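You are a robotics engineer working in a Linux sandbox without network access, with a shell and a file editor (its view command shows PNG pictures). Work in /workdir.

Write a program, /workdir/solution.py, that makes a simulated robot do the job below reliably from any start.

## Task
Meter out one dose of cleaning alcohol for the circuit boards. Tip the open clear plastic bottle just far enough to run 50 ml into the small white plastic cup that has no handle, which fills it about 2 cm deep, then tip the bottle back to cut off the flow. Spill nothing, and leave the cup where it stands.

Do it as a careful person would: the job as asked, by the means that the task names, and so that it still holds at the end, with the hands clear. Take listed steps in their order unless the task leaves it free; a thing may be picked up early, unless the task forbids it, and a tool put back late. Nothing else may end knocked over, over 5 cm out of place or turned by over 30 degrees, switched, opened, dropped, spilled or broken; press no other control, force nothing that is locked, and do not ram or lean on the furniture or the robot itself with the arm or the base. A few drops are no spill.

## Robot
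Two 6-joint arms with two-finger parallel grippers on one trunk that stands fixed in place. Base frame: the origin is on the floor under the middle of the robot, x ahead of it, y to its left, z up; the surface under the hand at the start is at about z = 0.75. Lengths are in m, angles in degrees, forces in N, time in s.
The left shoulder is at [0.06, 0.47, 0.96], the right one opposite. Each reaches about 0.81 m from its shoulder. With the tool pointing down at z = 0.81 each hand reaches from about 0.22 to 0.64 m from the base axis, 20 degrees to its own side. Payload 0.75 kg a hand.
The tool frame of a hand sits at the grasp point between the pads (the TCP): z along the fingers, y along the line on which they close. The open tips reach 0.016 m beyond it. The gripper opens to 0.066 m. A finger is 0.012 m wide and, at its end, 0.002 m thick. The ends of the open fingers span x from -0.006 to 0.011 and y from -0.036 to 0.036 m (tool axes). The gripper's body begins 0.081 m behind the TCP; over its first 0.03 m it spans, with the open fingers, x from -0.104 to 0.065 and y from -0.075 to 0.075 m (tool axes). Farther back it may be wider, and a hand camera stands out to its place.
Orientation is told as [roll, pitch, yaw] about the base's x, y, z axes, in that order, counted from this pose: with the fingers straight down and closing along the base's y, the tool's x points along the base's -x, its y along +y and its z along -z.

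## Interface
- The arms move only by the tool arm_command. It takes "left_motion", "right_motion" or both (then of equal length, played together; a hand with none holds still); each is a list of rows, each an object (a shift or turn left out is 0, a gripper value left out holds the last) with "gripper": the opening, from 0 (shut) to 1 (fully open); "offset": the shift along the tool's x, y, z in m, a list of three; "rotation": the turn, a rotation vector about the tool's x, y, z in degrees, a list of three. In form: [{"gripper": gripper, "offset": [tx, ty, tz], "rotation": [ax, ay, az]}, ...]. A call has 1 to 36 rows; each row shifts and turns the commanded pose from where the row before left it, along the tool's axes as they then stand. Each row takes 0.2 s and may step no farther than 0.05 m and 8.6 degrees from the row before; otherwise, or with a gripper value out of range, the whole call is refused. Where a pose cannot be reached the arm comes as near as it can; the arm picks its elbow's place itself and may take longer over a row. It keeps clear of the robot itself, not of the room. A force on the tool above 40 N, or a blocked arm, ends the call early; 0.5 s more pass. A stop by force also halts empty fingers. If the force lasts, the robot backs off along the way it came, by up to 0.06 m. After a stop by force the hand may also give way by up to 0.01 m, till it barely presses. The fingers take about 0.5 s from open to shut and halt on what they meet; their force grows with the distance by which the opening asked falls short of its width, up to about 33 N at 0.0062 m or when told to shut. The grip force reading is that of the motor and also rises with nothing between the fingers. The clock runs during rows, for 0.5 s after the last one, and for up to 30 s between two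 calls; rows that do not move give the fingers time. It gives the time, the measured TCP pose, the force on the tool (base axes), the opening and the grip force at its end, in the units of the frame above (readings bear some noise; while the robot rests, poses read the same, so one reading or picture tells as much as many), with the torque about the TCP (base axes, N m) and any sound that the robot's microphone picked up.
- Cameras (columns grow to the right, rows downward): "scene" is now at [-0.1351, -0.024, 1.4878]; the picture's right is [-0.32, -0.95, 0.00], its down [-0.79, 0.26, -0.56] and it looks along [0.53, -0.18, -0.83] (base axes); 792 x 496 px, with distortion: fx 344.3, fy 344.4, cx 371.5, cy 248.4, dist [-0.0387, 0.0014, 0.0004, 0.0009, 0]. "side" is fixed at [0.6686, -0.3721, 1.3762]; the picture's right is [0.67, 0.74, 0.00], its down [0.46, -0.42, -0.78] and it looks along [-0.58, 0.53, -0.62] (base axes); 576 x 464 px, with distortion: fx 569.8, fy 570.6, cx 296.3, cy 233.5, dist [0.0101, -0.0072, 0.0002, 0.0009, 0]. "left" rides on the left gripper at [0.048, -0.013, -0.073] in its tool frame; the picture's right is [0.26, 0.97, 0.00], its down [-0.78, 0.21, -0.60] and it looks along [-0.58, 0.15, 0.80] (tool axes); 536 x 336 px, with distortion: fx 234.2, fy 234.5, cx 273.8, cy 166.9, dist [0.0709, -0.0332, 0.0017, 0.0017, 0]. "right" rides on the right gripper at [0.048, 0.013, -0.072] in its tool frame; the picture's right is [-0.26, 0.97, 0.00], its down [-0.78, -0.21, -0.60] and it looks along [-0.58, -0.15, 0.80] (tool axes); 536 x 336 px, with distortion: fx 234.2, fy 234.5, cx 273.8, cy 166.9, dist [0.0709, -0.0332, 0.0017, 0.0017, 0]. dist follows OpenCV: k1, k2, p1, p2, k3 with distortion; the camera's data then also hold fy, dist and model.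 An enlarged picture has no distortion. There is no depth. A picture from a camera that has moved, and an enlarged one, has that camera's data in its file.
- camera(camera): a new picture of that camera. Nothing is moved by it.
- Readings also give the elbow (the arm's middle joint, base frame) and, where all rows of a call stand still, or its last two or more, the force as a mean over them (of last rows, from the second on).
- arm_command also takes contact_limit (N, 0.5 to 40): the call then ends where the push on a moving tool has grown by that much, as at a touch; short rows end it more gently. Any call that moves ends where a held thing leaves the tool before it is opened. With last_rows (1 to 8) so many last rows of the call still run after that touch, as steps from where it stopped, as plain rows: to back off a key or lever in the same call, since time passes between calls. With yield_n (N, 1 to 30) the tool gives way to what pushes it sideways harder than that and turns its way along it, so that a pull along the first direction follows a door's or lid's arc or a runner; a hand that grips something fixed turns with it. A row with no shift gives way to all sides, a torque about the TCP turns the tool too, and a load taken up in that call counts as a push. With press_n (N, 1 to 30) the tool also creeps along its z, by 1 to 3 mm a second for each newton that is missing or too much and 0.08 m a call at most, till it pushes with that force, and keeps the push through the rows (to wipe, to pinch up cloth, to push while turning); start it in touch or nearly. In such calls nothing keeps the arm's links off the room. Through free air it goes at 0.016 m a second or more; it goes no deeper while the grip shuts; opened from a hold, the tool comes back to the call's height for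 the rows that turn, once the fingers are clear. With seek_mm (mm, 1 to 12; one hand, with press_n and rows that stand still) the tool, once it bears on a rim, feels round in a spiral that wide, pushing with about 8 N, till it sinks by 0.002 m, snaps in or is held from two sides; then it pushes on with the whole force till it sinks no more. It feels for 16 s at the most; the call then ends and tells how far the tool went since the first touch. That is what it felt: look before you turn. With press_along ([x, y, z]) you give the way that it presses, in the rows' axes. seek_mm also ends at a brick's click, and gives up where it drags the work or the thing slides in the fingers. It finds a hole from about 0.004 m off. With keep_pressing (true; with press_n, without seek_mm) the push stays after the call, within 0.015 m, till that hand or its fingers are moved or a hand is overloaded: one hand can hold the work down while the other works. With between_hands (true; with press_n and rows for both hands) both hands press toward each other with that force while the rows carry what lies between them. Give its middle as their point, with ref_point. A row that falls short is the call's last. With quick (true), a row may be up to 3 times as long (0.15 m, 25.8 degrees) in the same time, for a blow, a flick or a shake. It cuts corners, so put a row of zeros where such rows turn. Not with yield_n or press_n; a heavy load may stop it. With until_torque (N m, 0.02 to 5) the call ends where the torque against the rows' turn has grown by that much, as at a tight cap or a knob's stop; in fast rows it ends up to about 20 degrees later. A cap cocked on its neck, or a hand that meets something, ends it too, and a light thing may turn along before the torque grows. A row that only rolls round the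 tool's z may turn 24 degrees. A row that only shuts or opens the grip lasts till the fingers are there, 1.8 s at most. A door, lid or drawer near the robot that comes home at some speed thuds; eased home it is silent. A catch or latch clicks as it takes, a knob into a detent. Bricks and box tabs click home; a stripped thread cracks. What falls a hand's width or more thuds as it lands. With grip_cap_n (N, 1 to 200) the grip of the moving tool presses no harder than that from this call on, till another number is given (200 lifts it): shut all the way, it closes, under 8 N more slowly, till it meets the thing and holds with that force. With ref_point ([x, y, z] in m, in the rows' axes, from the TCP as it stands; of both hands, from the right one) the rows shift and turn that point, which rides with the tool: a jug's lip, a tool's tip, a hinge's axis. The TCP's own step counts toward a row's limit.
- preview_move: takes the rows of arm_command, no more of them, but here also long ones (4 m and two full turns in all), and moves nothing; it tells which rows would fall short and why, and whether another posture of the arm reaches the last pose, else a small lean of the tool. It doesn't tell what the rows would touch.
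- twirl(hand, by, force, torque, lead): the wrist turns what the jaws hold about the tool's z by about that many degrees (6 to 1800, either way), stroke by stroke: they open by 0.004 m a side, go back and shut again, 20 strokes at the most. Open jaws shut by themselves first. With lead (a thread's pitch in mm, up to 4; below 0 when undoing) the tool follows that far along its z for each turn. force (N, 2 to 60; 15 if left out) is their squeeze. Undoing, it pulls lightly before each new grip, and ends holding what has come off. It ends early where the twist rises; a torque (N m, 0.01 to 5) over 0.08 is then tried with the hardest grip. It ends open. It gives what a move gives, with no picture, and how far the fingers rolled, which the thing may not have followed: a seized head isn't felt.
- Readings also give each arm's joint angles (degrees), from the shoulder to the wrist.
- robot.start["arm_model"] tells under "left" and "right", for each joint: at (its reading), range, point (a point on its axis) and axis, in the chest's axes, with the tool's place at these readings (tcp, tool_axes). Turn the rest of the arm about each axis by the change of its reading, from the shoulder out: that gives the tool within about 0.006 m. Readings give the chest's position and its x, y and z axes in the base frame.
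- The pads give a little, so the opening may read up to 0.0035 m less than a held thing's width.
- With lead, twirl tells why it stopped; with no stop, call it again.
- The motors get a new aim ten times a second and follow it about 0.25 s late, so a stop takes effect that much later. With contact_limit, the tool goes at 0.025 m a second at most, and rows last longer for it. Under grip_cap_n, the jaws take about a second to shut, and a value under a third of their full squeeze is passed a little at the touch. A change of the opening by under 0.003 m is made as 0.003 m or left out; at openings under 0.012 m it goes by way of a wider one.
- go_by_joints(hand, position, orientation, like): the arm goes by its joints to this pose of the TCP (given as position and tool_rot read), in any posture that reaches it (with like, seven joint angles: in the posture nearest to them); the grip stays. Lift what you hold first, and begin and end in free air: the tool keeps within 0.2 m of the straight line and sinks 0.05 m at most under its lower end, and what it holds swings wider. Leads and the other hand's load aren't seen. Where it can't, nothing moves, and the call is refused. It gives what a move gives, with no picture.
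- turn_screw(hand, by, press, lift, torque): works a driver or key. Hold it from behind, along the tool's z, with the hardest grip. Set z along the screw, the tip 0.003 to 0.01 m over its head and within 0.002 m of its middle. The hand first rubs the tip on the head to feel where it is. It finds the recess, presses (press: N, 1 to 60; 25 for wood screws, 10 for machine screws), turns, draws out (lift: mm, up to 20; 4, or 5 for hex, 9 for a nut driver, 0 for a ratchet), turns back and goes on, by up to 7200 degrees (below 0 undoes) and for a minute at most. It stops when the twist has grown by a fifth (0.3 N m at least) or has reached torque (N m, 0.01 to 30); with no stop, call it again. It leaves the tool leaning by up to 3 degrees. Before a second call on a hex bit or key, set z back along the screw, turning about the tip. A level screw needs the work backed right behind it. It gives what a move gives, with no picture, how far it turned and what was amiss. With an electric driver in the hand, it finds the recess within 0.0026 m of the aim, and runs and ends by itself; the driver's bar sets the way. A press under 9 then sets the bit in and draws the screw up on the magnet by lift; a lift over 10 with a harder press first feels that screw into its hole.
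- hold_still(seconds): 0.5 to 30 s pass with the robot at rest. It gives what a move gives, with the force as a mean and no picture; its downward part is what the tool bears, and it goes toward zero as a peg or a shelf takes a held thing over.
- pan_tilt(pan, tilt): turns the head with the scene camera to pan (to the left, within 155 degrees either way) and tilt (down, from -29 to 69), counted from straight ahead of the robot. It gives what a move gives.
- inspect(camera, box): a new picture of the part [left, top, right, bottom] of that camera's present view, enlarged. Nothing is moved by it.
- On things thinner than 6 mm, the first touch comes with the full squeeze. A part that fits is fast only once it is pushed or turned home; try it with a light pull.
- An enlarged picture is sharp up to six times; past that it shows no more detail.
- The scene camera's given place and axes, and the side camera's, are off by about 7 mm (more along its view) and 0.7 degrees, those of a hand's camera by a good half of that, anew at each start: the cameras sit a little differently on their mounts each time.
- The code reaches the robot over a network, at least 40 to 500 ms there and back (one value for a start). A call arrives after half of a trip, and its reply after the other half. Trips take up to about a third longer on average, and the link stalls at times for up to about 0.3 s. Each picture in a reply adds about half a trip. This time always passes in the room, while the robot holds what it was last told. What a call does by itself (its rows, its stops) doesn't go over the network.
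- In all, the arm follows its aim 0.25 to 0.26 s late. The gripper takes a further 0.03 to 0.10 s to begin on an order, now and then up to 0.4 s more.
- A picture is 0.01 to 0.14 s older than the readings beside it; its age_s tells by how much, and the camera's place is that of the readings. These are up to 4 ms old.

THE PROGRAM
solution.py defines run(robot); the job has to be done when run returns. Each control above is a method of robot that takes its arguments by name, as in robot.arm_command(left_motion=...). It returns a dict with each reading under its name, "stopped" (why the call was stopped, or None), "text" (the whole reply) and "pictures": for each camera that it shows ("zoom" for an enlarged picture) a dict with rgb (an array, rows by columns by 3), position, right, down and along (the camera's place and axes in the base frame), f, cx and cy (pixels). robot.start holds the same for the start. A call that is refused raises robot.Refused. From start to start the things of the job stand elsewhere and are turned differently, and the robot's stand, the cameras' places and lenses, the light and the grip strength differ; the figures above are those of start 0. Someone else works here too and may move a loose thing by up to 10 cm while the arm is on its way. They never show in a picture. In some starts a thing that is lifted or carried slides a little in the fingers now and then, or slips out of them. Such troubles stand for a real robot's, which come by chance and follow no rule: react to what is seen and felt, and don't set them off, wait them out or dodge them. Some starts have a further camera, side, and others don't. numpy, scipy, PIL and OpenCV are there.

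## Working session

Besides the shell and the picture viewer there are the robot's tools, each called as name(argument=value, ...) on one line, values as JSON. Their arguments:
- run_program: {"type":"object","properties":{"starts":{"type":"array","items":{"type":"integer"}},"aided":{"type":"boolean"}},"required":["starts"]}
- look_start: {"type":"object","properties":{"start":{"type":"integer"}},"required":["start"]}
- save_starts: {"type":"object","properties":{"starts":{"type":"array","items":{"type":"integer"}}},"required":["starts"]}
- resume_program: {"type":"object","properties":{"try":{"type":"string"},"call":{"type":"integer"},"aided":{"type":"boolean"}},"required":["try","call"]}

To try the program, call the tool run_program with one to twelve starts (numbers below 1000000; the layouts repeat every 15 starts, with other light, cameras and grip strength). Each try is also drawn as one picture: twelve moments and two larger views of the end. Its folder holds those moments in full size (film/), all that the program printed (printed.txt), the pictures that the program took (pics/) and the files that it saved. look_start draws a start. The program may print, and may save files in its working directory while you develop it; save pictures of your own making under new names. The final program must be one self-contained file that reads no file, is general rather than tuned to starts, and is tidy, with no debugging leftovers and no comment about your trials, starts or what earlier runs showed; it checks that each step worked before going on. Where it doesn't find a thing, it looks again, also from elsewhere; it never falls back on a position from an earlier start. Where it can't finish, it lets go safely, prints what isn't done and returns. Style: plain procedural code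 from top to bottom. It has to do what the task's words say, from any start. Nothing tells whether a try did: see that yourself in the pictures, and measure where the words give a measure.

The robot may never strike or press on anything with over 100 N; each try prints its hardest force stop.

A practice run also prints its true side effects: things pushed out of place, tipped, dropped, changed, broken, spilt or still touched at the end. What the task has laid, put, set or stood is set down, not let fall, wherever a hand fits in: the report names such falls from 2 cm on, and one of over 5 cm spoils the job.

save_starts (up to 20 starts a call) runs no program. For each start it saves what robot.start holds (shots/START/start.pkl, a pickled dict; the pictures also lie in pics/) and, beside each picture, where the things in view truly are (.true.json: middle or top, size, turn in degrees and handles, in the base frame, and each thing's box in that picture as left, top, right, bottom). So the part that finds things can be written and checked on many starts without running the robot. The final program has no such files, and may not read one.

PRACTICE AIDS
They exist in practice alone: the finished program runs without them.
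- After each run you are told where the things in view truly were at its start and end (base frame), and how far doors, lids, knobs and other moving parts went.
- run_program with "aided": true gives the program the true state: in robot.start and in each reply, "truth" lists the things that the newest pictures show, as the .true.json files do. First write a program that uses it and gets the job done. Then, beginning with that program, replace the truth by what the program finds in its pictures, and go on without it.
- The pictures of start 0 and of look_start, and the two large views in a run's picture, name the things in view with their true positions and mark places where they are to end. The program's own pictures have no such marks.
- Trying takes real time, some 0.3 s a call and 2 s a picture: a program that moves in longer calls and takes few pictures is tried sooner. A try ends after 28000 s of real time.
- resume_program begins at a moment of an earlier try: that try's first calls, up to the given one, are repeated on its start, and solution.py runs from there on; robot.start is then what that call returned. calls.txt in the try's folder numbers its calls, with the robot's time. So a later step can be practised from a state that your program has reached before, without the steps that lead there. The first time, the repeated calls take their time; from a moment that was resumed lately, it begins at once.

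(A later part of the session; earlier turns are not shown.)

```bash
cd /workdir/src; cat b_vis.py
```

```text
# ---------------------------------------------------------------- pictures

# What is expected across an edge: the inner side is bluer, lighter, darker, or just different.
BLUER, LIGHTER, DARKER, DIFFERENT = range(4)


def project(picture, points):
    d = points - picture["position"]
    depth = np.maximum(d @ picture["along"], 1e-3)
    x, y = d @ picture["right"] / depth, d @ picture["down"] / depth
    if "dist" in picture:
        k1, k2, p1, p2, k3 = picture["dist"]
        r2 = np.minimum(x * x + y * y, 2.2)
        k = 1 + r2 * (k1 + r2 * (k2 + r2 * k3))
        x, y = (x * k + 2 * p1 * x * y + p2 * (r2 + 2 * x * x),
                y * k + p1 * (r2 + 2 * y * y) + 2 * p2 * x * y)
    return np.stack([picture["cx"] + picture["f"] * x,
                     picture["cy"] + picture.get("fy", picture["f"]) * y], -1)


def scale_at(picture, point):
    """Pixels per metre at that point."""
    return picture["f"] / max((point - picture["position"]) @ picture["along"], 0.03)


def take(bot, camera):
    return bot["robot"].camera(camera=camera)["pictures"][camera]


def enlarge(bot, camera, whole, centre, radius):
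    """A new, enlarged picture of what lies within radius of centre in the view `whole`."""
    height, width = whole["rgb"].shape[:2]
    half = min(radius * scale_at(whole, centre), height / 2 - 1)
    u, v = np.clip(project(whole, centre), half, [width - 1 - half, height - 1 - half])
    box = [int(u - half), int(v - half), int(u + half), int(v + half)]
    return bot["robot"].inspect(camera=camera, box=box)["pictures"]["zoom"]


def camera_axes(picture):
    return np.column_stack([picture["right"], picture["down"], picture["along"]])


def channels(picture, blur):
    """Lightness and blueness, both logarithmic so that exposure and colour cast drop out."""
    rgb = cv2.GaussianBlur(picture["rgb"].astype(np.float32), (0, 0), blur) + 6
    return np.log(rgb.mean(2)), np.log(rgb[..., 2] / rgb[..., 0])


def sample(image, pixels):
    return map_coordinates(image, [pixels[..., 1], pixels[..., 0]], order=1, cval=np.nan)


def contrast(images, pixels, normals, kinds, gap):
    """How well each of these places shows an edge of its kind."""
    light, blue = (sample(im, pixels - gap * normals) - sample(im, pixels + gap * normals)
                   for im in images)
    both = np.hypot(light, blue)
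    return np.nan_to_num(np.select([kinds == BLUER, kinds == LIGHTER, kinds == DARKER],
                                   [np.minimum(both, 2 * blue), light, -light], both))


def edge_points(points, tangents, outward, kind):
    """Rows of ten numbers: a point on an edge, the edge's direction, the way out, its kind."""
    parts = [np.broadcast_to(part, points.shape) for part in (points, tangents, outward)]
    return np.column_stack(parts + [np.full(len(points), kind)])


def around(first, last, count):
    """Radial and tangential directions at even angles about the z axis."""
    a = np.radians(np.linspace(first, last, count))
    return np.c_[np.cos(a), np.sin(a), 0 * a], np.c_[-np.sin(a), np.cos(a), 0 * a]


def arc(radius, z, first, last, count, out, kind):
    radial, tangent = around(first, last, count)
    return edge_points(radius * radial + z * UP, tangent, out[0] * radial + out[1] * UP, kind)


def flanks(low, high, angle, count, kind):
    """Both outlines of a cone between two (radius, height) pairs."""
    sides = []
    for radial in around(-angle, angle, 2)[0]:
        a, b = (r * radial + z * UP for r, z in (low, high))
        sides.append(edge_points(np.linspace(a, b, count), b - a, radial, kind))
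    return np.vstack(sides)


def cup_edges(eye):
    """The cup's edges as seen from eye, which lies in the x-z plane of the cup's own frame."""
    slope = (CUP_RIM_R - CUP_FOOT_R) / CUP_H
    side = np.degrees(np.arccos(np.clip((CUP_FOOT_R + slope * eye[2]) / eye[0], -0.95, 0.95)))
    low, high = ((CUP_FOOT_R + slope * z, z) for z in (0.005, 0.046))
    return np.vstack([arc(CUP_RIM_R, CUP_H, side + 5, 355 - side, 60, (1, 0), BLUER),
                      arc(CUP_FOOT_R, 0, 8 - side, side - 8, 22, (1, 0), BLUER),
                      flanks(low, high, side, 10, BLUER),
                      arc(CUP_MOUTH_R, CUP_H, -45, 45, 22, (-1, 0), LIGHTER)])


def bottle_edges(eye):
    """The same for the bottle: stripe, label, mouth and neck ring."""
    side = np.degrees(np.arccos(min(BOTTLE_R / eye[0], 0.95)))
    low, high = STRIPE_Z
    radial, tangent = around(-105, 105, 22)
    ring = RING_R * radial + RING_Z * UP
    across = unit(np.cross(tangent, eye - ring))
    return np.vstack([arc(BOTTLE_R, low, 8 - side, side - 8, 28, (0, -1), BLUER),
                      arc(BOTTLE_R, high, 8 - side, side - 8, 28, (0, 1), BLUER),
                      arc(BOTTLE_R, LABEL_Z, 10 - side, side - 10, 12, (0, -1), DIFFERENT),
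                      flanks((BOTTLE_R, LABEL_Z + 0.003), (BOTTLE_R, low - 0.002), side, 12, DIFFERENT),
                      flanks((BOTTLE_R, low + 0.001), (BOTTLE_R, high - 0.001), side, 4, BLUER),
                      arc(MOUTH_R, BOTTLE_H, -150, 150, 14, (1, 1), DIFFERENT),
                      edge_points(ring + RING_TUBE * across, tangent, across, BLUER),
                      edge_points(ring - RING_TUBE * across, tangent, -across, BLUER)])


def finger_edges():
    """The outline of both open fingertips in the tool frame."""
    corners = np.array([[0.0106, 0.0314, 0.0124], [0.0001, 0.0320, 0.0137],
                        [-0.0094, 0.0339, -0.020], [0.0152, 0.0462, -0.015]])
    edges = []
    for mirror in ([1, 1, 1], [1, -1, 1]):
        for a, b, count, out in ((0, 1, 6, [0, -0.5, 1]), (1, 2, 12, [-1, 0, 0]), (0, 3, 12, [1, 0.5, 0])):
            first, last = corners[a] * mirror, corners[b] * mirror
            points = np.linspace(first, last, count + 2)[1:-1]
            edges.append(edge_points(points, last - first, np.multiply(out, mirror), DARKER))
    return np.vstack(edges)


def lay(picture, edges, origin, axes):
    """Put edges into a picture: their points, pixels, outward normals and kinds."""
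    points = origin + edges[:, :3] @ axes.T
    pixels = project(picture, points)
    along, out = (project(picture, points + 1e-4 * edges[:, k:k + 3] @ axes.T) - pixels for k in (3, 6))
    normals = unit(along[:, ::-1] * [1, -1] + 1e-12)
    normals *= np.sign((out * normals).sum(1, keepdims=True))
    return points, pixels, normals, edges[:, 9]


def facing(picture, foot, axis):
    """A frame on a round thing: z along its axis, x toward the camera."""
    to_eye = picture["position"] - foot
    x = unit(to_eye - axis * (to_eye @ axis))
    return np.column_stack([x, np.cross(axis, x), axis])


def lay_round(picture, model, foot, axis):
    axes = facing(picture, foot, axis)
    return lay(picture, model((picture["position"] - foot) @ axes), foot, axes)


def grid(*spans):
    """All points of a grid; each span is (half width, step)."""
    ticks = [np.arange(-round(half / step), round(half / step) + 1) * step for half, step in spans]
    return np.stack(np.meshgrid(*ticks, indexing="ij"), -1).reshape(-1, len(spans))


def shift_scores(picture, images, laid, shifts, gap, most=0.25):
    """How well laid edges match the picture when moved by each of these shifts."""
    points, _, normals, kinds = laid
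    pixels = project(picture, points + shifts[:, None])
    return np.clip(contrast(images, pixels, normals, kinds, gap), -0.8 * most, most).mean(1)


def snap(images, pixels, normals, kinds, reach):
    """The distance along each normal to the best edge within reach, and whether there is one."""
    steps = np.arange(-reach, reach + 0.01, 0.5)
    score = contrast(images, pixels[:, None] + steps[:, None] * normals[:, None],
                     normals[:, None], kinds[:, None], 1.0)
    best = np.argmax((score * (1 - 0.4 * (steps / reach) ** 2))[:, 1:-1], 1) + 1
    a, b, c = (score[np.arange(len(best)), best + k] for k in (-1, 0, 1))
    fine = np.clip(0.5 * (a - c) / np.minimum(a - 2 * b + c, -1e-6), -1, 1)
    return steps[best] + 0.5 * fine, (b > 0.05) & (b >= a) & (b >= c)


def fit(picture, model, foot, axis, reaches, depth_sd, tilt_sd):
    """Refine the foot and the axis of a round thing, seeking its edges within each reach in turn.

    Also returns the share of the edges in view that the picture bears out.
    """
    images, first_foot, first_axis = channels(picture, 1.0), foot, axis
    sight = unit(foot - picture["position"])
    for reach in reaches:
        reach = max(2.5, reach * scale_at(picture, foot))
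        points, pixels, normals, kinds = lay_round(picture, model, foot, axis)
        offsets, found = snap(images, pixels, normals, kinds, reach)
        across, middle = facing(picture, foot, axis)[:, :2], points.mean(0)

        def moved(x, things):
            return (things - middle) @ turn_by(across @ x[3:]).T + middle + x[:3] / 1000

        def misfit(x):
            miss = ((project(picture, moved(x, points)) - pixels) * normals).sum(1) - offsets
            miss = miss[found] / max(0.7, reach / 5)
            shift = moved(x, foot) - first_foot
            return np.r_[np.sign(miss) * np.sqrt(np.log1p(miss ** 2)), shift / 0.03, shift @ sight / depth_sd,
                         (turn_by(across @ x[3:]) @ axis - first_axis) / np.radians(tilt_sd)]

        x = least_squares(misfit, np.zeros(5), max_nfev=15).x
        foot, axis = moved(x, foot), turn_by(across @ x[3:]) @ axis
    _, pixels, normals, kinds = lay_round(picture, model, foot, axis)
    offsets, found = snap(images, pixels, normals, kinds, 4.0)
    in_view = np.isfinite(sample(images[0], pixels)).sum()
    return foot, axis, (found & (np.abs(offsets) < 1.6)).sum() / max(in_view, len(pixels) / 2)


def locate(picture, model, foot, axis, span, depth, tilt_sd):
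    """Seek a round thing up to span across the view and depth along it from where it is expected."""
    scale = scale_at(picture, foot + 0.05 * axis)
    sight = unit(foot + 0.05 * axis - picture["position"])
    across = unit(np.cross(picture["down"], sight))
    steps = grid((span, 0.003), (span, 0.003), (depth, 0.05 * picture["f"] / scale))
    shifts = steps @ [across, np.cross(sight, across), sight]
    scores = shift_scores(picture, channels(picture, max(1.0, 0.001 * scale)),
                          lay_round(picture, model, foot, axis), shifts, max(1.5, 0.0018 * scale))
    return fit(picture, model, foot + shifts[np.argmax(scores)], axis,
               (0.005, 0.003, 0.002, 0.001), max(depth, 0.002), tilt_sd)


def table_candidates(picture, model, count):
    """The places on the table where the picture looks most like the thing, best first."""
    images, shifts = channels(picture, 0.9), grid((0.048, 0.004), (0.048, 0.004), (0, 1))
    feet, scores = [], []
    for tile in grid((0.2, 0.1), (0.4, 0.1), (0, 1)) + [0.4, 0, TABLE]:
        feet.append(tile + shifts)
        scores.append(shift_scores(picture, images, lay_round(picture, model, tile, UP), shifts, 1.2))
    feet, scores, best = np.vstack(feet), np.concatenate(scores), []
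    for _ in range(count):
        best.append(feet[np.argmax(scores)])
        scores[np.linalg.norm(feet - best[-1], axis=1) < 0.04] = -1
    return best


def camera_mount(start, hand, second):
    """A hand camera's stated and true place and its axes in the tool frame.

    The true place follows from where the open fingers show in two pictures.
    """
    first, (position, axes) = start["pictures"][hand], pose_of(start, hand)
    stated, turn = (first["position"] - position) @ axes, axes.T @ camera_axes(first)
    in_tool = dict(zip(("right", "down", "along"), turn.T), position=stated)

    def best(shifts, blur, gap):
        total = 0
        for picture in (dict(first, **in_tool), dict(second, **in_tool)):
            laid = lay(picture, finger_edges(), np.zeros(3), np.eye(3))
            total += shift_scores(picture, channels(picture, blur), laid, shifts, gap, 0.7)
        return shifts[np.argmax(total)]

    rough = best(grid(*[(0.011, 0.001)] * 3), 1.0, 2.0)
    return {"stated": stated, "true": stated - best(rough + grid(*[(0.002, 0.0004)] * 3), 0.8, 1.2), "axes": turn}


def take_by_hand(bot, hand):
    """A hand camera's picture, given its true place; it also brings the hand's reading up to date."""
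    picture, mount = take(bot, hand), bot["mount"][hand]
    axes = turn_by(turn_of(camera_axes(picture) @ mount["axes"].T))
    position = picture["position"] - axes @ mount["stated"]
    bot["read"][hand] = (position, axes)
    return dict(picture, position=position + axes @ mount["true"])
```

```bash
cd /workdir/src; cat c_plan.py
```

```text
# ---------------------------------------------------------------- planning

# Balls (x, y, z, radius in the tool frame) that cover a hand with its fingers and camera.
HAND_BALLS = np.array([[0, 0.036, 0, 0.016], [0, -0.036, 0, 0.016],
                       [0.003, 0.046, -0.045, 0.024], [0.003, -0.046, -0.045, 0.024],
                       [0, 0.045, -0.097, 0.033], [0, -0.045, -0.097, 0.033],
                       [-0.076, 0, -0.098, 0.035], [0.042, 0, -0.092, 0.025],
                       [0, 0, -0.145, 0.04], [0, 0, -0.2, 0.045]])
# Balls (height, radius) along the bottle, and the front edge and top of the robot's own deck.
BOTTLE_BALLS = np.array([[0.018, 0.031], [0.05, 0.03], [0.08, 0.03], [0.112, 0.017], [0.13, 0.014]])
DECK_X, DECK_Z = 0.18, 0.82
# A hand's camera in the tool frame (its y goes with the hand's side).
CAMERA_AT = np.array([0.048, -0.013, -0.072])
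# A plan with this much room everywhere is as good as any; with less than the least it is not used.
AMPLE_ROOM, LEAST_ROOM = 0.03, 0.002
# The arms keep this much farther from each other.
ARM_GAP = 0.03


def level_grip():
    """The bottle's foot and axis in the tool frame when it is gripped as intended."""
    axis = aim(0, GRIP_PITCH)[2]
    return GRIP_POINT - GRIP_Z * axis, axis


def hold_pose(held, foot, axes):
    """The tool pose that gives a bottle, which sits in the hand as `held`, this foot and these axes."""
    tool = axes @ aim(0, GRIP_PITCH) @ turn_onto(held[1], level_grip()[1])
    return foot - tool @ held[0], tool


def backed_off(pose, distance, rise=0.0):
    return pose[0] - distance * pose[1][:, 2] + rise * UP, pose[1]


def hover_pose(bottle, azimuth):
    """Above and behind the bottle, with the bottle in the hand camera's view."""
    return bottle + rz(azimuth) @ [-0.12, 0, 0.2], aim(azimuth, 60)


def lip_place(plan, tilt):
    """Where the lip belongs at that tilt: high enough for the foot, and short of the cup's middle."""
    foot_room = np.interp(tilt, [0, 45, 70], [CARRY, 0.05, 0.03])
    height = foot_room + BOTTLE_H * np.cos(np.radians(tilt)) + (BOTTLE_R - MOUTH_R) * np.sin(np.radians(tilt))
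    short = np.interp(tilt, [0, 45, 60], [0.085, 0.03, 0.012])
    return plan["cup"] + max(height, CUP_H + 0.024) * UP - short * rz(plan["toward"])[:, 0]


def tipped(plan, tilt):
    """The foot and the axes of the bottle when it is tipped that far toward the cup."""
    axes = rz(plan["toward"]) @ ry(tilt)
    return lip_place(plan, tilt) - axes @ [MOUTH_R, 0, BOTTLE_H], axes @ rz(-plan["twist"])


def bottle_balls(foot, axis):
    return np.c_[foot + BOTTLE_BALLS[:, :1] * axis, BOTTLE_BALLS[:, 1]]


def arm_room(arm, pose, plan):
    """Balls that cover the arm in this pose, and the room it has in its joints and to what is around."""
    joints, spare = joints_for(arm, pose)
    _, lift, _, roll, flex, spin = joints
    elbow, wrist, _ = links(arm, joints)
    centres = np.vstack([pose[0] + HAND_BALLS[:, :3] @ pose[1].T, np.linspace(wrist, elbow, 7)[1:],
                         np.linspace(elbow, arm["shoulder"], 6)[1:3]])
    radii = np.r_[HAND_BALLS[:, 3], [0.042] * 8]
    x, y, z = centres.T
    # Small things may lie beyond the bottle and the cup, and tall ones well away from them.
    far, left, _ = np.maximum(plan["bottle"], plan["cup"])
    right = min(plan["bottle"][1], plan["cup"][1])
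    ground = TABLE + np.maximum.reduce([np.interp(x - far, [0.02, 0.05, 0.13, 0.2], [0.008, 0.03, 0.04, 0.11]),
                                        np.interp(np.maximum(y - left, right - y), [0.2, 0.28], [0, 0.17])])
    deck = np.hypot(np.maximum(x - DECK_X, 0), np.maximum(z - DECK_Z, 0))
    cup = np.hypot(np.maximum(np.hypot(x - plan["cup"][0], y - plan["cup"][1]) - CUP_RIM_R, 0),
                   np.maximum(z - TABLE - CUP_H, 0))
    post = np.hypot(*(centres - arm["shoulder"])[:, :2].T)[:len(HAND_BALLS)].min() - 0.15
    degrees = min(68 - lift, 172 - abs(roll), flex - 8, 124 - flex, 172 - abs(spin))
    room = min(spare - 0.005, degrees / 400, post, (np.minimum.reduce([z - ground, deck, cup]) - radii).min())
    return np.c_[centres, radii], room


def ball_gap(some, others):
    distances = np.linalg.norm(some[:, None, :3] - others[None, :, :3], axis=2)
    return (distances - some[:, None, 3] - others[None, :, 3]).min()


def sight_gap(eye, targets, balls):
    """How far the lines from the eye to the targets pass clear of the balls."""
    rays = targets - eye
    share = np.clip((balls[:, :3] - eye) @ rays.T / (rays ** 2).sum(1), 0, 1)
    nearest = eye + share[..., None] * rays
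    return (np.linalg.norm(nearest - balls[:, None, :3], axis=2) - balls[:, None, 3]).min()


def path_room(arm, poses, plan, other=None):
    """The least room along poses, also to the balls of the other arm; none if the wrist would flip over."""
    joints = np.array([joints_for(arm, pose)[0] for pose in poses])
    if np.abs(np.diff(joints, axis=0)).max(initial=0) > 70:
        return -1.0
    rooms = [arm_room(arm, pose, plan) for pose in poses]
    return min(room if other is None else min(room, ball_gap(balls, other) - ARM_GAP) for balls, room in rooms)


def tipping_room(arm, plan, held, tilts=range(0, 101, 10)):
    return path_room(arm, [hold_pose(held, *tipped(plan, tilt)) for tilt in tilts], plan)


def grasp_options(arm, places, other):
    """(room, azimuth) of the sides from which this arm can take the bottle, best first."""
    options = []
    for azimuth in range(-170, 180, 10):
        hover = hover_pose(places["bottle"], azimuth)
        grip = hold_pose(level_grip(), places["bottle"], rz(azimuth))
        way = [hover] + line(hover, backed_off(grip, STANDOFF), 0.04, 10) + [grip, backed_off(grip, 0, CARRY)]
        options.append((path_room(arm, way, places, other), azimuth))
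    return sorted((option for option in options if option[0] > LEAST_ROOM), reverse=True)


def pour_options(arm, places):
    """(room, plan) of the ways in which this arm can tip the bottle over the cup, best first."""
    options = []
    for toward in range(-180, 180, 15):
        for twist in range(-60, 61, 15):
            plan = dict(places, toward=toward, twist=twist)
            foot = tipped(plan, 75)[0]
            room = min(foot[0] - BOTTLE_R - DECK_X, max(places["bottle"][0], places["cup"][0]) + 0.08 - foot[0])
            if room > LEAST_ROOM and tipping_room(arm, plan, level_grip(), [100]) > LEAST_ROOM:
                options.append((min(room, tipping_room(arm, plan, level_grip())), plan))
    return sorted((option for option in options if option[0] > LEAST_ROOM), key=lambda option: -option[0])


def watch_centre(plan):
    return plan["cup"] + (CUP_H + 0.008) * UP - 0.022 * rz(plan["toward"])[:, 0]


def best_watch(arms, hand, plan):
    """(merit, pose) of the best place for the other hand's camera to see the lip and the cup's inner wall."""
    watcher, bodies = OTHER[hand], {}
    for tilt in (0, 30, 60, 80, 98):
        foot, axes = tipped(plan, tilt)
        bodies[tilt] = (arm_room(arms[hand], hold_pose(level_grip(), foot, axes), plan)[0],
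                        bottle_balls(foot, axes[:, 2]))
    everything = np.vstack([balls for pair in bodies.values() for balls in pair])
    lens, options = CAMERA_AT * [1, SIDE[watcher], 1], []
    for azimuth in range(-180, 180, 15):
        wall = plan["cup"] + 0.03 * around(azimuth - 35, azimuth + 35, 3)[0] + 0.02 * UP
        for slope, distance, lean in ((50, 0.27, 20), (50, 0.27, 38), (47, 0.33, 16), (43, 0.39, 14)):
            axes = aim(azimuth, slope + lean)
            eye = watch_centre(plan) - distance * axes @ unit(ry(-lean)[:, 2] - [0, lens[1] / 0.096, 0])
            pose = (eye - axes @ lens, axes)
            if joints_for(arms[watcher], pose)[1] < LEAST_ROOM:
                continue
            room = path_room(arms[watcher], [pose], plan, everything)
            sight = min([sight_gap(eye, wall, np.vstack(bodies[tilt])) for tilt in (80, 98)]
                        + [sight_gap(eye, bodies[tilt][1][3:, :3], bodies[tilt][0]) - 0.02 for tilt in (60, 80, 98)])
            if room > LEAST_ROOM and sight > -0.01:
                options.append((min(room, AMPLE_ROOM) + min(sight, 0.012) - 0.05 * distance, pose))
    for merit, pose in sorted(options, key=lambda option: -option[0])[:4]:
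        way = sweep(arms[watcher], park_pose(watcher), pose, 10.0)
        if path_room(arms[watcher], way, plan, np.vstack(bodies[0])) > LEAST_ROOM:
            return merit, pose
    return -np.inf, None


def make_plan(arms, bottle, cup):
    """Choose the hand, the side it grips from, the way it pours, and where the other hand watches from."""
    best, best_merit, places = None, -np.inf, {"bottle": bottle, "cup": cup}
    for hand in ("right", "left"):
        parked = arm_room(arms[OTHER[hand]], park_pose(OTHER[hand]), places)[0]
        grasps = grasp_options(arms[hand], places, parked)[:6]
        for pour_room, plan in pour_options(arms[hand], places)[:30] if grasps else []:
            watch_merit, watch = best_watch(arms, hand, plan)
            ready = hold_pose(level_grip(), *tipped(plan, 0))
            for grasp_room, azimuth in grasps:
                merit = watch_merit + 1.5 * min(pour_room, AMPLE_ROOM) + min(grasp_room, AMPLE_ROOM)
                if merit <= best_merit:
                    break
                lifted = hold_pose(level_grip(), bottle + CARRY * UP, rz(azimuth))
                if path_room(arms[hand], [lifted] + line(lifted, ready, 0.04, 10), plan, parked) > LEAST_ROOM:
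                    best, best_merit = dict(plan, hand=hand, azimuth=azimuth, watch=watch), merit
    if best is None:
        raise Trouble("no hand can reach both the bottle and the cup")
    return best
```

```bash
cd /workdir/src; cat d_steps.py e_pour.py f_run.py dbg.py
```

```text
# ---------------------------------------------------------------- finding

def on_table(bot, camera, whole, model, guess, span):
    """The foot of the thing if an enlarged picture shows it standing near guess, else None."""
    picture = enlarge(bot, camera, whole, guess + 0.05 * UP, 0.085 + span)
    foot, _, share = locate(picture, model, guess, UP, span, 0.0 if camera == "scene" else 0.024, 3.0)
    if share < SURE:
        return None
    sight = foot - picture["position"]
    return foot + sight * (TABLE - foot[2]) / sight[2]


def search(bot, camera, whole, model, tries):
    for guess in table_candidates(whole, model, tries):
        foot = on_table(bot, camera, whole, model, guess, 0.012)
        if foot is not None:
            return foot
    return None


def find_things(bot):
    """The feet of the bottle and the cup: by the head's camera, failing that by the hands'."""
    models, found = {"bottle": bottle_edges, "cup": cup_edges}, {"bottle": None, "cup": None}
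    for camera, pan in (("scene", 0), ("scene", -20), ("right", 0), ("left", 0), ("scene", 20)):
        if camera == "scene":
            bot["robot"].pan_tilt(pan=pan, tilt=56)
        else:
            swing_to(bot, camera, (np.array([0.28, 0.12 * SIDE[camera], TABLE + 0.3]), aim(0, 100)))
        whole = take(bot, camera)
        for name, model in models.items():
            if found[name] is None:
                found[name] = search(bot, camera, whole, model, 4)
        if camera != "scene":
            swing_to(bot, camera, park_pose(camera))
        missing = [name for name, foot in found.items() if foot is None]
        if not missing:
            return found["bottle"], found["cup"]
    raise Trouble("no standing " + " and no ".join(missing) + " can be seen")


def check_cup(bot, plan):
    """Raise if the head's camera sees the cup elsewhere than the plan has it."""
    whole = take(bot, "scene")
    foot = on_table(bot, "scene", whole, cup_edges, plan["cup"], 0.012)
    if foot is None:
        foot = search(bot, "scene", whole, cup_edges, 2)
    if foot is not None and np.linalg.norm(foot - plan["cup"]) > 0.02:
        raise Trouble("the cup has been moved")


def see_bottle(bot, hand, foot, axis, span, tilt_sd):
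    """The bottle's foot and axis by a hand's own camera, in the frame of that hand's readings."""
    for more in (0.0, 0.015):
        picture = take_by_hand(bot, hand)
        seen_foot, seen_axis, share = locate(picture, bottle_edges, foot, axis, span + more, span + more, tilt_sd)
        if share > SURE:
            return seen_foot, seen_axis
    raise Trouble("the bottle is not where it was")


def see_grip(bot, hand):
    """How the bottle sits in the hand: its foot and axis in the tool frame.

    Between the pads it can slide along its axis and pivot about the line on which they close.
    """
    if not 0.044 < bot["gap"][hand] < 0.061:
        raise Trouble("the bottle is not in the hand")
    for _ in range(2):
        picture, (position, axes) = take_by_hand(bot, hand), bot["read"][hand]
        images, guesses = channels(picture, 2.0), []
        for pivot in range(-20, 21, 4):
            foot, axis = (axes @ ry(pivot) @ part for part in level_grip())
            shifts = grid((0.044, 0.002), (0.012, 0.003)) @ [axis, np.cross(axis, axes[:, 1])]
            scores = shift_scores(picture, images, lay_round(picture, bottle_edges, position + foot, axis), shifts, 3.5)
            guesses.append((scores.max(), position + foot + shifts[np.argmax(scores)], axis))
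        _, foot, axis = max(guesses, key=lambda guess: guess[0])
        foot, axis, share = fit(picture, bottle_edges, foot, axis, (0.003, 0.002, 0.001), 0.01, 5.0)
        if share > SURE:
            return (foot - position) @ axes, axis @ axes
    raise Trouble("the bottle can't be made out in the hand")


# ---------------------------------------------------------------- handling the bottle

def grip_for(plan, held, foot, axis):
    return hold_pose(held, foot, turn_onto(UP, axis) @ rz(plan["azimuth"]))


def close_in(bot, plan):
    """Bring the open fingers round the bottle in steps, looking after each."""
    hand = plan["hand"]
    swing_to(bot, hand, hover_pose(plan["bottle"], plan["azimuth"]))
    check_cup(bot, plan)
    foot, axis = see_bottle(bot, hand, plan["bottle"], UP, 0.036, 3.0)
    if np.linalg.norm(foot - plan["bottle"]) > 0.05:
        raise Trouble("the bottle has been moved")
    plan["stage"] = "near"
    for standoff, slack, span in ((STANDOFF, 0.008, 0.03), (0.06, 0.005, 0.012), (0.035, 0.0025, 0.009),
                                  (0.015, 0.0025, 0.006), (0.0, 0.0035, 0.006)):
        for _ in range(5):
            steer(bot, hand, backed_off(grip_for(plan, level_grip(), foot, axis), standoff),
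                  *((0.02, 4.0) if standoff == STANDOFF else (0.007, 1.5)))
            foot, axis = see_bottle(bot, hand, foot, axis, span, 3.0)
            position, axes = bot["read"][hand]
            miss = (backed_off(grip_for(plan, level_grip(), foot, axis), standoff)[0] - position) @ axes
            if abs(miss[1]) < slack and np.linalg.norm(miss) < slack + 0.004:
                break
        else:
            raise Trouble("the fingers could not be lined up with the bottle")
    plan["home"] = (foot, axis)


def pick_up(bot, plan):
    hand = plan["hand"]
    plan["stage"], plan["held"] = "holding", level_grip()
    play(bot, hand, [bot["goal"][hand]] * 2, gripper=0.0, grip_cap_n=GRIP_FORCE)
    plan["held"] = see_grip(bot, hand)
    position, axes = bot["read"][hand]
    plan["home"] = (position + axes @ plan["held"][0], axes @ plan["held"][1])
    move(bot, hand, backed_off(bot["goal"][hand], 0, CARRY + 0.01), 0.012)
    plan["held"] = see_grip(bot, hand)
    foot = bot["read"][hand][0] + bot["read"][hand][1] @ plan["held"][0]
    if foot[2] < plan["home"][0][2] + CARRY - 0.035:
        raise Trouble("the bottle did not come up with the hand")


def put_back(bot, plan):
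    """Carry the upright bottle back, lower it till the table bears it, and let go."""
    hand, (foot, axis) = plan["hand"], plan["home"]
    if bot["gap"][hand] > 0.04:
        above = grip_for(plan, plan["held"], foot + CARRY * UP, axis)
        if bot["read"][hand][0][2] > above[0][2] - 0.05:
            move(bot, hand, above, 0.02, 4.0)
        try:
            plan["held"] = see_grip(bot, hand)
        except Trouble as trouble:
            print(f"Setting the bottle down as it was last seen in the hand: {trouble}.")
        steer(bot, hand, grip_for(plan, plan["held"], foot + 0.025 * UP, axis), 0.012)
        steer(bot, hand, grip_for(plan, plan["held"], foot + 0.008 * UP, axis), 0.005)
        down = grip_for(plan, plan["held"], foot, axis)[0][2]
        for _ in range(4):
            height = bot["read"][hand][0][2]
            move(bot, hand, backed_off(bot["goal"][hand], 0, -np.clip(height - down + 0.003, 0.003, 0.012)), 0.003)
            if bot["read"][hand][0][2] < down + 0.001 or height - bot["read"][hand][0][2] < 0.001:
                break
    play(bot, hand, [bot["goal"][hand]] * 2, gripper=1.0)
    plan["stage"] = "near"


def withdraw(bot, plan):
    """Draw the open hand straight back from the bottle, then up."""
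    hand = plan["hand"]
    position, axes = bot["goal"][hand]
    away = np.clip(STANDOFF - (plan["bottle"] - position)[:2] @ unit(axes[:2, 2]), 0.0, STANDOFF)
    poses = line((position, axes), backed_off((position, axes), away), 0.012, 2.0)
    play(bot, hand, poses + line(poses[-1], hover_pose(plan["bottle"], plan["azimuth"]), 0.025, 5.0))
    plan["stage"] = "clear"


# ---------------------------------------------------------------- pouring

def righted(picture, watch):
    """The watching camera's place corrected so that the cup stands level where the plan has it."""
    turn, shift = watch["turn"], watch["shift"]
    return dict(picture, position=turn @ picture["position"] + shift,
                **{key: turn @ picture[key] for key in ("right", "down", "along")})


def post_watcher(bot, plan):
    """Bring the other hand's camera over the cup, and find the cup in its picture."""
    watcher = OTHER[plan["hand"]]
    swing_to(bot, watcher, plan["watch"])
    whole = take(bot, watcher)
    foot, axis, share = locate(whole, cup_edges, plan["cup"], UP, 0.048, 0.024, 4.0)
    if share > SURE:
        picture = enlarge(bot, watcher, whole, foot + 0.03 * UP, 0.055)
        foot, axis, share = fit(picture, cup_edges, foot, axis, (0.006, 0.004, 0.002, 0.001, 0.0005), 0.02, 4.0)
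    if share < SURE:
        raise Trouble("the cup is not where it was")
    turn = turn_onto(axis, UP)
    watch = {"camera": watcher, "turn": turn, "shift": plan["cup"] - turn @ foot}
    watch["whole"] = righted(whole, watch)
    return watch


def watch_picture(bot, watch, centre, radius):
    return righted(enlarge(bot, watch["camera"], watch["whole"], centre, radius), watch)


def tip(bot, plan, tilt, step, shift=0.0, turn=np.zeros(3)):
    """Tip the bottle about its lip to this tilt, by step a row, and blend in a correction on the way."""
    count = int(max(abs(tilt - plan["tilt"]) / step - 0.01, np.linalg.norm(shift) / 0.005,
                    np.linalg.norm(turn) / 1.5)) + 1
    poses = []
    for share in np.arange(1, count + 1) / count:
        now = plan["tilt"] + share * (tilt - plan["tilt"])
        foot, axes = tipped(plan, now)
        lip, fix = lip_place(plan, now), turn_by(plan["turn"] + share * turn)
        poses.append(hold_pose(plan["held"], lip + fix @ (foot - lip) + plan["shift"] + share * shift, fix @ axes))
    plan.update(tilt=tilt, shift=plan["shift"] + shift, turn=plan["turn"] + turn)
    play(bot, plan["hand"], poses)


def lip_error(picture, plan, span):
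    """The shift and the turn that would bring the bottle, as the picture shows it, to where it belongs."""
    foot, axes = tipped(plan, plan["tilt"])
    foot, axis, share = locate(picture, bottle_edges, foot, axes[:, 2], span, span, 3.0)
    if share < SURE:
        return None
    plan["seen"] = (foot, axis)
    lowest = unit(axis * axis[2] - UP)
    lip = foot + BOTTLE_H * axis + MOUTH_R * lowest
    return lip_place(plan, plan["tilt"]) - lip, turn_of(turn_onto(axis, axes[:, 2]))


def line_up(bot, plan, watch):
    """Tip the bottle as far as it can't yet run, and bring the lip over the cup by sight."""
    for tilt, span, slack in ((40, 0.042, 0.02), (58, 0.024, 0.005)):
        tip(bot, plan, tilt, 3.0)
        for _ in range(5):
            foot, axes = tipped(plan, tilt)
            error = lip_error(watch_picture(bot, watch, foot + 0.09 * axes[:, 2], 0.06 + span), plan, span)
            if error is None:
                raise Trouble("the bottle's neck can't be seen over the cup")
            tip(bot, plan, tilt, 3.0, 0.8 * error[0], 0.8 * error[1])
            if np.linalg.norm(error[0]) < slack:
                break


def pour(bot, plan, watch):
    for tilt in [62, 66, 70, 73, 76, 78] + list(range(80, 98)):
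        tip(bot, plan, tilt, 1.0, plan.pop("due", 0.0))
        picture = watch_picture(bot, watch, watch_centre(plan), 0.068)
        error = lip_error(picture, plan, 0.009)
        if error is not None and np.linalg.norm(error[0]) > 0.004:
            plan["due"] = 0.5 * error[0]
    for k in range(3):
        lip_error(watch_picture(bot, watch, watch_centre(plan), 0.068), plan, 0.009)
    tip(bot, plan, 80, 5.0, 0.012 * UP)
    for k in range(2):
        lip_error(watch_picture(bot, watch, watch_centre(plan), 0.068), plan, 0.009)
    tip(bot, plan, 0, 3.0)
    watch_picture(bot, watch, watch_centre(plan), 0.068)
    plan["poured"] = DOSE


# ---------------------------------------------------------------- the job

def serve(bot, plan):
    """Fetch the bottle and pour the dose."""
    close_in(bot, plan)
    pick_up(bot, plan)
    move(bot, plan["hand"], hold_pose(plan["held"], *tipped(plan, 0)), 0.02, 4.0)
    plan["held"] = see_grip(bot, plan["hand"])
    watch = post_watcher(bot, plan)
    line_up(bot, plan, watch)
    pour(bot, plan, watch)


def tidy_up(bot, plan):
    """From wherever the work ended: bottle upright and back in its place, both hands parked."""
    if plan["tilt"] > 0:
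        tip(bot, plan, 0, 3.0)
    swing_to(bot, OTHER[plan["hand"]], park_pose(OTHER[plan["hand"]]))
    if plan["stage"] == "holding":
        put_back(bot, plan)
    if plan["stage"] == "near":
        withdraw(bot, plan)
    swing_to(bot, plan["hand"], park_pose(plan["hand"]))


def run(robot):
    start = robot.start
    bot = {"robot": robot, "mount": {}, "gap": {},
           "arm": {hand: arm_sizes(start, hand) for hand in OTHER},
           "read": {hand: pose_of(start, hand) for hand in OTHER},
           "goal": {hand: pose_of(start, hand) for hand in OTHER}}
    for hand in OTHER:
        swing_to(bot, hand, park_pose(hand))
        bot["mount"][hand] = camera_mount(start, hand, take(bot, hand))
    for _ in range(3):
        plan = make_plan(bot["arm"], *find_things(bot))
        plan.update(stage="clear", tilt=0.0, shift=np.zeros(3), turn=np.zeros(3), poured=0.0)
        try:
            serve(bot, plan)
        except Trouble as trouble:
            print(f"Starting over: {trouble}.")
        tidy_up(bot, plan)
        if plan["poured"]:
            break


# DEBUG
import pickle as _pk
np.set_printoptions(precision=1, suppress=True, linewidth=220)
_LOG = []
_B = {}
def _truth(name):
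    for t in _B.get('truth', []):
        if t['name'] == name: return t
def _t(): return '%5.1f' % _B['time']
def _wrap(name, after):
    f = globals()[name]
    def g(*a, **k):
        if a and isinstance(a[0], dict) and 'robot' in a[0]: _B['bot'] = a[0]
        r = f(*a, **k); after(r, *a, **k); return r
    globals()[name] = g
def _say(*a):
    with open('log.txt', 'a') as f: print(_t(), *a, file=f)
def _n():
    return _B.get('n', 0)
def _loc(r, *a, **k): _B['share'] = r[2]
_wrap('fit', _loc)
_wrap('take', lambda r, *a: None)
_wrap('camera_mount', lambda r, rep, h, p: _say('lens', h, (r['true'] - r['stated']) * 1000))
_wrap('find_things', lambda r, b: _say('found', r[0] * 1000, r[1] * 1000))
_wrap('on_table', lambda r, *a: _say('on_table', a[1], a[3].__name__, None if r is None else r * 1000, '%.2f' % _B['share']))
def _plan(r, *a):
    _B['plan'] = r; _say('plan', {k: r[k] for k in ('hand', 'azimuth', 'toward', 'twist')})
_wrap('make_plan', _plan)
def _sb(r, bot, hand, *a):
    p, R = bot['read'][hand]; t = _truth('alcohol bottle')
    _say('bottle', 'tool', (r[0] + GRIP_Z * r[1] - p) @ R * 1000, 'ang', turn_of(turn_onto(level_grip()[1], r[1] @ R)), '%.2f' % _B['share'], 'sag', (p - bot['goal'][hand][0]) * 1000,
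         'gap', bot['gap'][hand], 'F', _B[hand + '_contact_force'], t and (t['centre'], t['tilt']))
_wrap('see_bottle', _sb)
def _sg(r, bot, hand):
    t = _truth('alcohol bottle'); f, a = r
    _say('grip z %.1f' % (-f @ a * 1000), (f - a * (f @ a)) * 1000, turn_of(turn_onto(level_grip()[1], a)), '%.2f' % _B['share'], 'gap', bot['gap'][hand], _B[hand + '_grip_force'], t and (t['centre'], t['tilt']))
_wrap('see_grip', _sg)
_wrap('post_watcher', lambda r, bot, plan: _say('watch', 'turn', turn_of(r['turn']), 'off', (r['turn'].T @ (plan['cup'] - r['shift']) - plan['cup']) * 1000, '%.2f' % _B['share']))
def _wp(r, bot, watch, *a):
    p = _B['plan']
    _LOG.append(dict(picture=dict(r, rgb=cv2.imencode('.png', r['rgb'])[1]), time=_B['time'], plan={k: p[k] for k in p}, truth=_truth('alcohol bottle'), cup=_truth('weighing cup')))
_wrap('watch_picture', _wp)
def _le(r, pic, plan, span):
    t = _truth('alcohol bottle'); Z = rz(plan['toward'])
    _say('lip', len(_LOG) - 1, 'tilt %.1f' % plan['tilt'], r and (r[0] @ Z * 1000, r[1] @ Z), '%.2f' % _B['share'], 'fix', plan['shift'] * 1000, plan['turn'], t and t['tilt'], t and r and ('ERR', (plan['seen'][0] + 0.069 * plan['seen'][1] - plan['cup'] - np.array(t['centre']) + np.r_[_B['cup'][:2], .75]) @ Z * 1000, '%.1f' % angle_between(plan['seen'][1], UP)))
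_wrap('lip_error', _le)
_wrap('put_back', lambda r, bot, plan: _say('put', (bot['read'][plan['hand']][0] - grip_for(plan, plan['held'], *plan['home'])[0]) * 1000, (bot['read'][plan['hand']][0] - bot['goal'][plan['hand']][0]) * 1000))
class _Spy:
    def __init__(s, r): s.r = r; s.start = r.start; s.Refused = r.Refused; _B['time'] = 0
    def __getattr__(s, n):
        def g(**k):
            r = getattr(s.r, n)(**k)
            _B.update({k: v for k, v in r.items() if k in ('time', 'left_contact_force', 'right_contact_force', 'left_grip_force', 'right_grip_force') or (k == 'truth' and r.get('pictures'))})
            if _truth('weighing cup'): _B['cup'] = _truth('weighing cup')['centre']
            if n == 'arm_command' and ('short' in r['text'] or 'reach' in r['text'] or 'sound' in r['text'] or r['stopped']): _say('TEXT', [l for l in r['text'].splitlines() if not l.startswith(('left_', 'right_', 'chest', 'head', 'time'))])
            return r
        return g
_run = run
def run(robot):
    try: _run(_Spy(robot))
    finally: _pk.dump(_LOG, open('log.pkl', 'wb'))
```

```bash
cd /workdir/dev; cat env.py lg.py u1.py p1.py; ls; ls ../runs; nproc; free -g
```

```text
from util import *
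import glob,pickle,time,sys
for _f in ('a_head','b_vis','c_plan','d_steps','e_pour'): exec(open(f'/workdir/src/{_f}.py').read())
np.set_printoptions(precision=3,suppress=True,linewidth=200)
def show(c,model,foot,axis,s=1):
    im=bright(c['rgb'],s); P,uv,n,k=lay_round(c,model,foot,axis); off,ok=snap(channels(c,1.0),uv,n,k,4.0); g=ok&(abs(off)<1.6)
    dots(im,uv[g],(0,255,0),s); dots(im,uv[~g],(0,0,255),s); return im
def logs(d):
    L=pickle.load(open(glob.glob(f'/workdir/runs/{d}*')[0]+'/log.pkl','rb'))
    for e in L: e['picture']['rgb']=cv2.imdecode(e['picture']['rgb'],1)
    return L
def label(im,t): cv2.putText(im,t,(5,14),0,.5,(0,255,255)); return im
exec(open("env.py").read())
L=logs(sys.argv[1]); ims=[]
for k in map(int,sys.argv[2].split(',')):
    e=L[k]; c=e['picture']; foot,axes=tipped(e['plan'],e['plan']['tilt'])
    if len(sys.argv)>3:
        f,a,s=locate(c,bottle_edges,foot,axes[:,2],0.03,0.024,3.0); im=show(c,bottle_edges,f,a)
        if sys.argv[3]=='cup': im=show(c,cup_edges,e['plan']['cup'],UP)
    else: im=bright(c['rgb'])
    ims.append(label(im,'%d tilt %.1f t %.1f'%(k,e['plan']['tilt'],e['time'])))
tile(ims,3,'/tmp/m.png')
exec(open("env.py").read())
def unwrap(c,foot,z,ang,blur=0.7):
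    F=facing(c,foot,UP); r=CUP_FLOOR_R+(z-CUP_FLOOR_Z)*(CUP_MOUTH_R-CUP_FLOOR_R)/(CUP_H-CUP_FLOOR_Z)
    a=np.radians(ang); X=np.stack([r[:,None]*np.cos(a),r[:,None]*np.sin(a),z[:,None]+0*a],-1)
    uv=project(c,foot+X@F.T); rgb=cv2.GaussianBlur(c['rgb'].astype(np.float32),(0,0),blur); return np.stack([sample(rgb[...,k],uv) for k in range(3)],-1)
if __name__=='__main__':
  L=logs(sys.argv[1]); ims=[]
  for k in map(int,sys.argv[2].split(',')):
    e=L[k]; c=e['picture']; z=np.arange(0.040,-0.003,-0.0002); U=np.nan_to_num(unwrap(c,e['plan']['cup'],z,np.linspace(110,250,330)))
    lo,hi=np.percentile(U[:,50:-50],[1,99]); im=np.ascontiguousarray(np.clip((U[...,::-1]-lo)/(hi-lo)*230+15,0,255).astype(np.uint8))
    for h in (0,0.01,0.02,0.03): y=int(round((0.040-h)/0.0002)); cv2.line(im,(0,y),(10,y),(0,255,0),1)
    ims.append(label(im,'%d %.1f t%.1f %d-%d'%(k,e['plan']['tilt'],e['time'],lo,hi)))
  tile(ims,5,'/tmp/m.png')
from util import *
import glob,pickle,time,sys
for f in ('a_head','b_vis','c_plan'): exec(open(f'../src/{f}.py').read())
np.set_printoptions(precision=3,suppress=True,linewidth=200)
st=pickle.load(open('../shots/0/start.pkl','rb')); arms={h:arm_sizes(st,h) for h in OTHER}
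L=[(.4,-.102,.35,.078),(.298,-.096,.377,.072),(.447,-.116,.285,.119),(.361,-.04,.449,.135),(.365,.036,.437,.157),(.473,-.258,.312,-.051),(.241,-.202,.283,.118),(.487,-.14,.46,.114),(.312,-.113,.299,.157),(.391,-.042,.278,.11),(.47,-.149,.487,.184),(.451,-.111,.408,.027),(.438,-.015,.446,.172),(.477,-.215,.307,.006),(.293,-.142,.459,.107)]
def describe(B,C):
    t=time.time()
    try: p=make_plan(arms,B,C)
    except Trouble:
        return 'NONE '+str([(h,len(grasp_options(arms[h],dict(bottle=B,cup=C),arm_room(arms[OTHER[h]],park_pose(OTHER[h]),dict(bottle=B,cup=C))[0])),len(pour_options(arms[h],dict(bottle=B,cup=C)))) for h in OTHER])
    t=time.time()-t; h=p['hand']
    g=[r for r,a in grasp_options(arms[h],dict(bottle=B,cup=C),arm_room(arms[OTHER[h]],park_pose(OTHER[h]),dict(bottle=B,cup=C))[0]) if a==p['azimuth']][0]
    pr=[r for r,q in pour_options(arms[h],dict(bottle=B,cup=C)) if (q['toward'],q['twist'])==(p['toward'],p['twist'])][0]
    m,w=best_watch(arms,h,p); wr=path_room(arms[OTHER[h]],sweep(arms[OTHER[h]],park_pose(OTHER[h]),w,10.0),p,arm_room(arms[h],hold_pose(level_grip(),*tipped(p,0)),p)[0]); eye=w[0]+w[1]@CAMERA_AT; d=watch_centre(p)-eye
    return '%5s az %4d tow %4d tw %3d | watch az %4d d %.2f | room g %.3f p %.3f w %.3f merit %.3f %.1fs'%(h,p['azimuth'],p['toward'],p['twist'],np.degrees(np.arctan2(d[1],d[0])),np.linalg.norm(d),g,pr,wr,m+.05*np.linalg.norm(d),t)
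if __name__=='__main__':
    for h in []:
        pose=pose_of(st,h); print(joints_for(arms[h],pose),st[h+'_joint angles'],links(arms[h],joints_for(arms[h],pose)[0])[2][0]-pose[0],abs(links(arms[h],joints_for(arms[h],pose)[0])[2][1]-pose[1]).max())
    for i,l in enumerate(L): print(i,l,describe(np.r_[l[:2],.75],np.r_[l[2:],.75]),flush=True)
c1.py
c2.py
e1.py
e2.py
e3.py
env.py
h1.py
h2.py
kin.py
lg.py
mont.py
mot.py
p1.py
pp.py
t1.py
t2.py
t3.py
t4.py
u1.py
util.py
v1.py
vis.py
002_start0
003_start0
004_start0
005_start0
006_start21
006_start22
006_start23
006_start24
006_start25
006_start26
006_start27
006_start28
007_start0
008_start0
009_start0
009_start1
010_start0
010_start1
010_start5
011_start0
011_start10
011_start3
011_start6
011_start7
2
               total        used        free      shared  buff/cache   available
Mem:               3           0           3           0           0           3
Swap:              0           0           0
```

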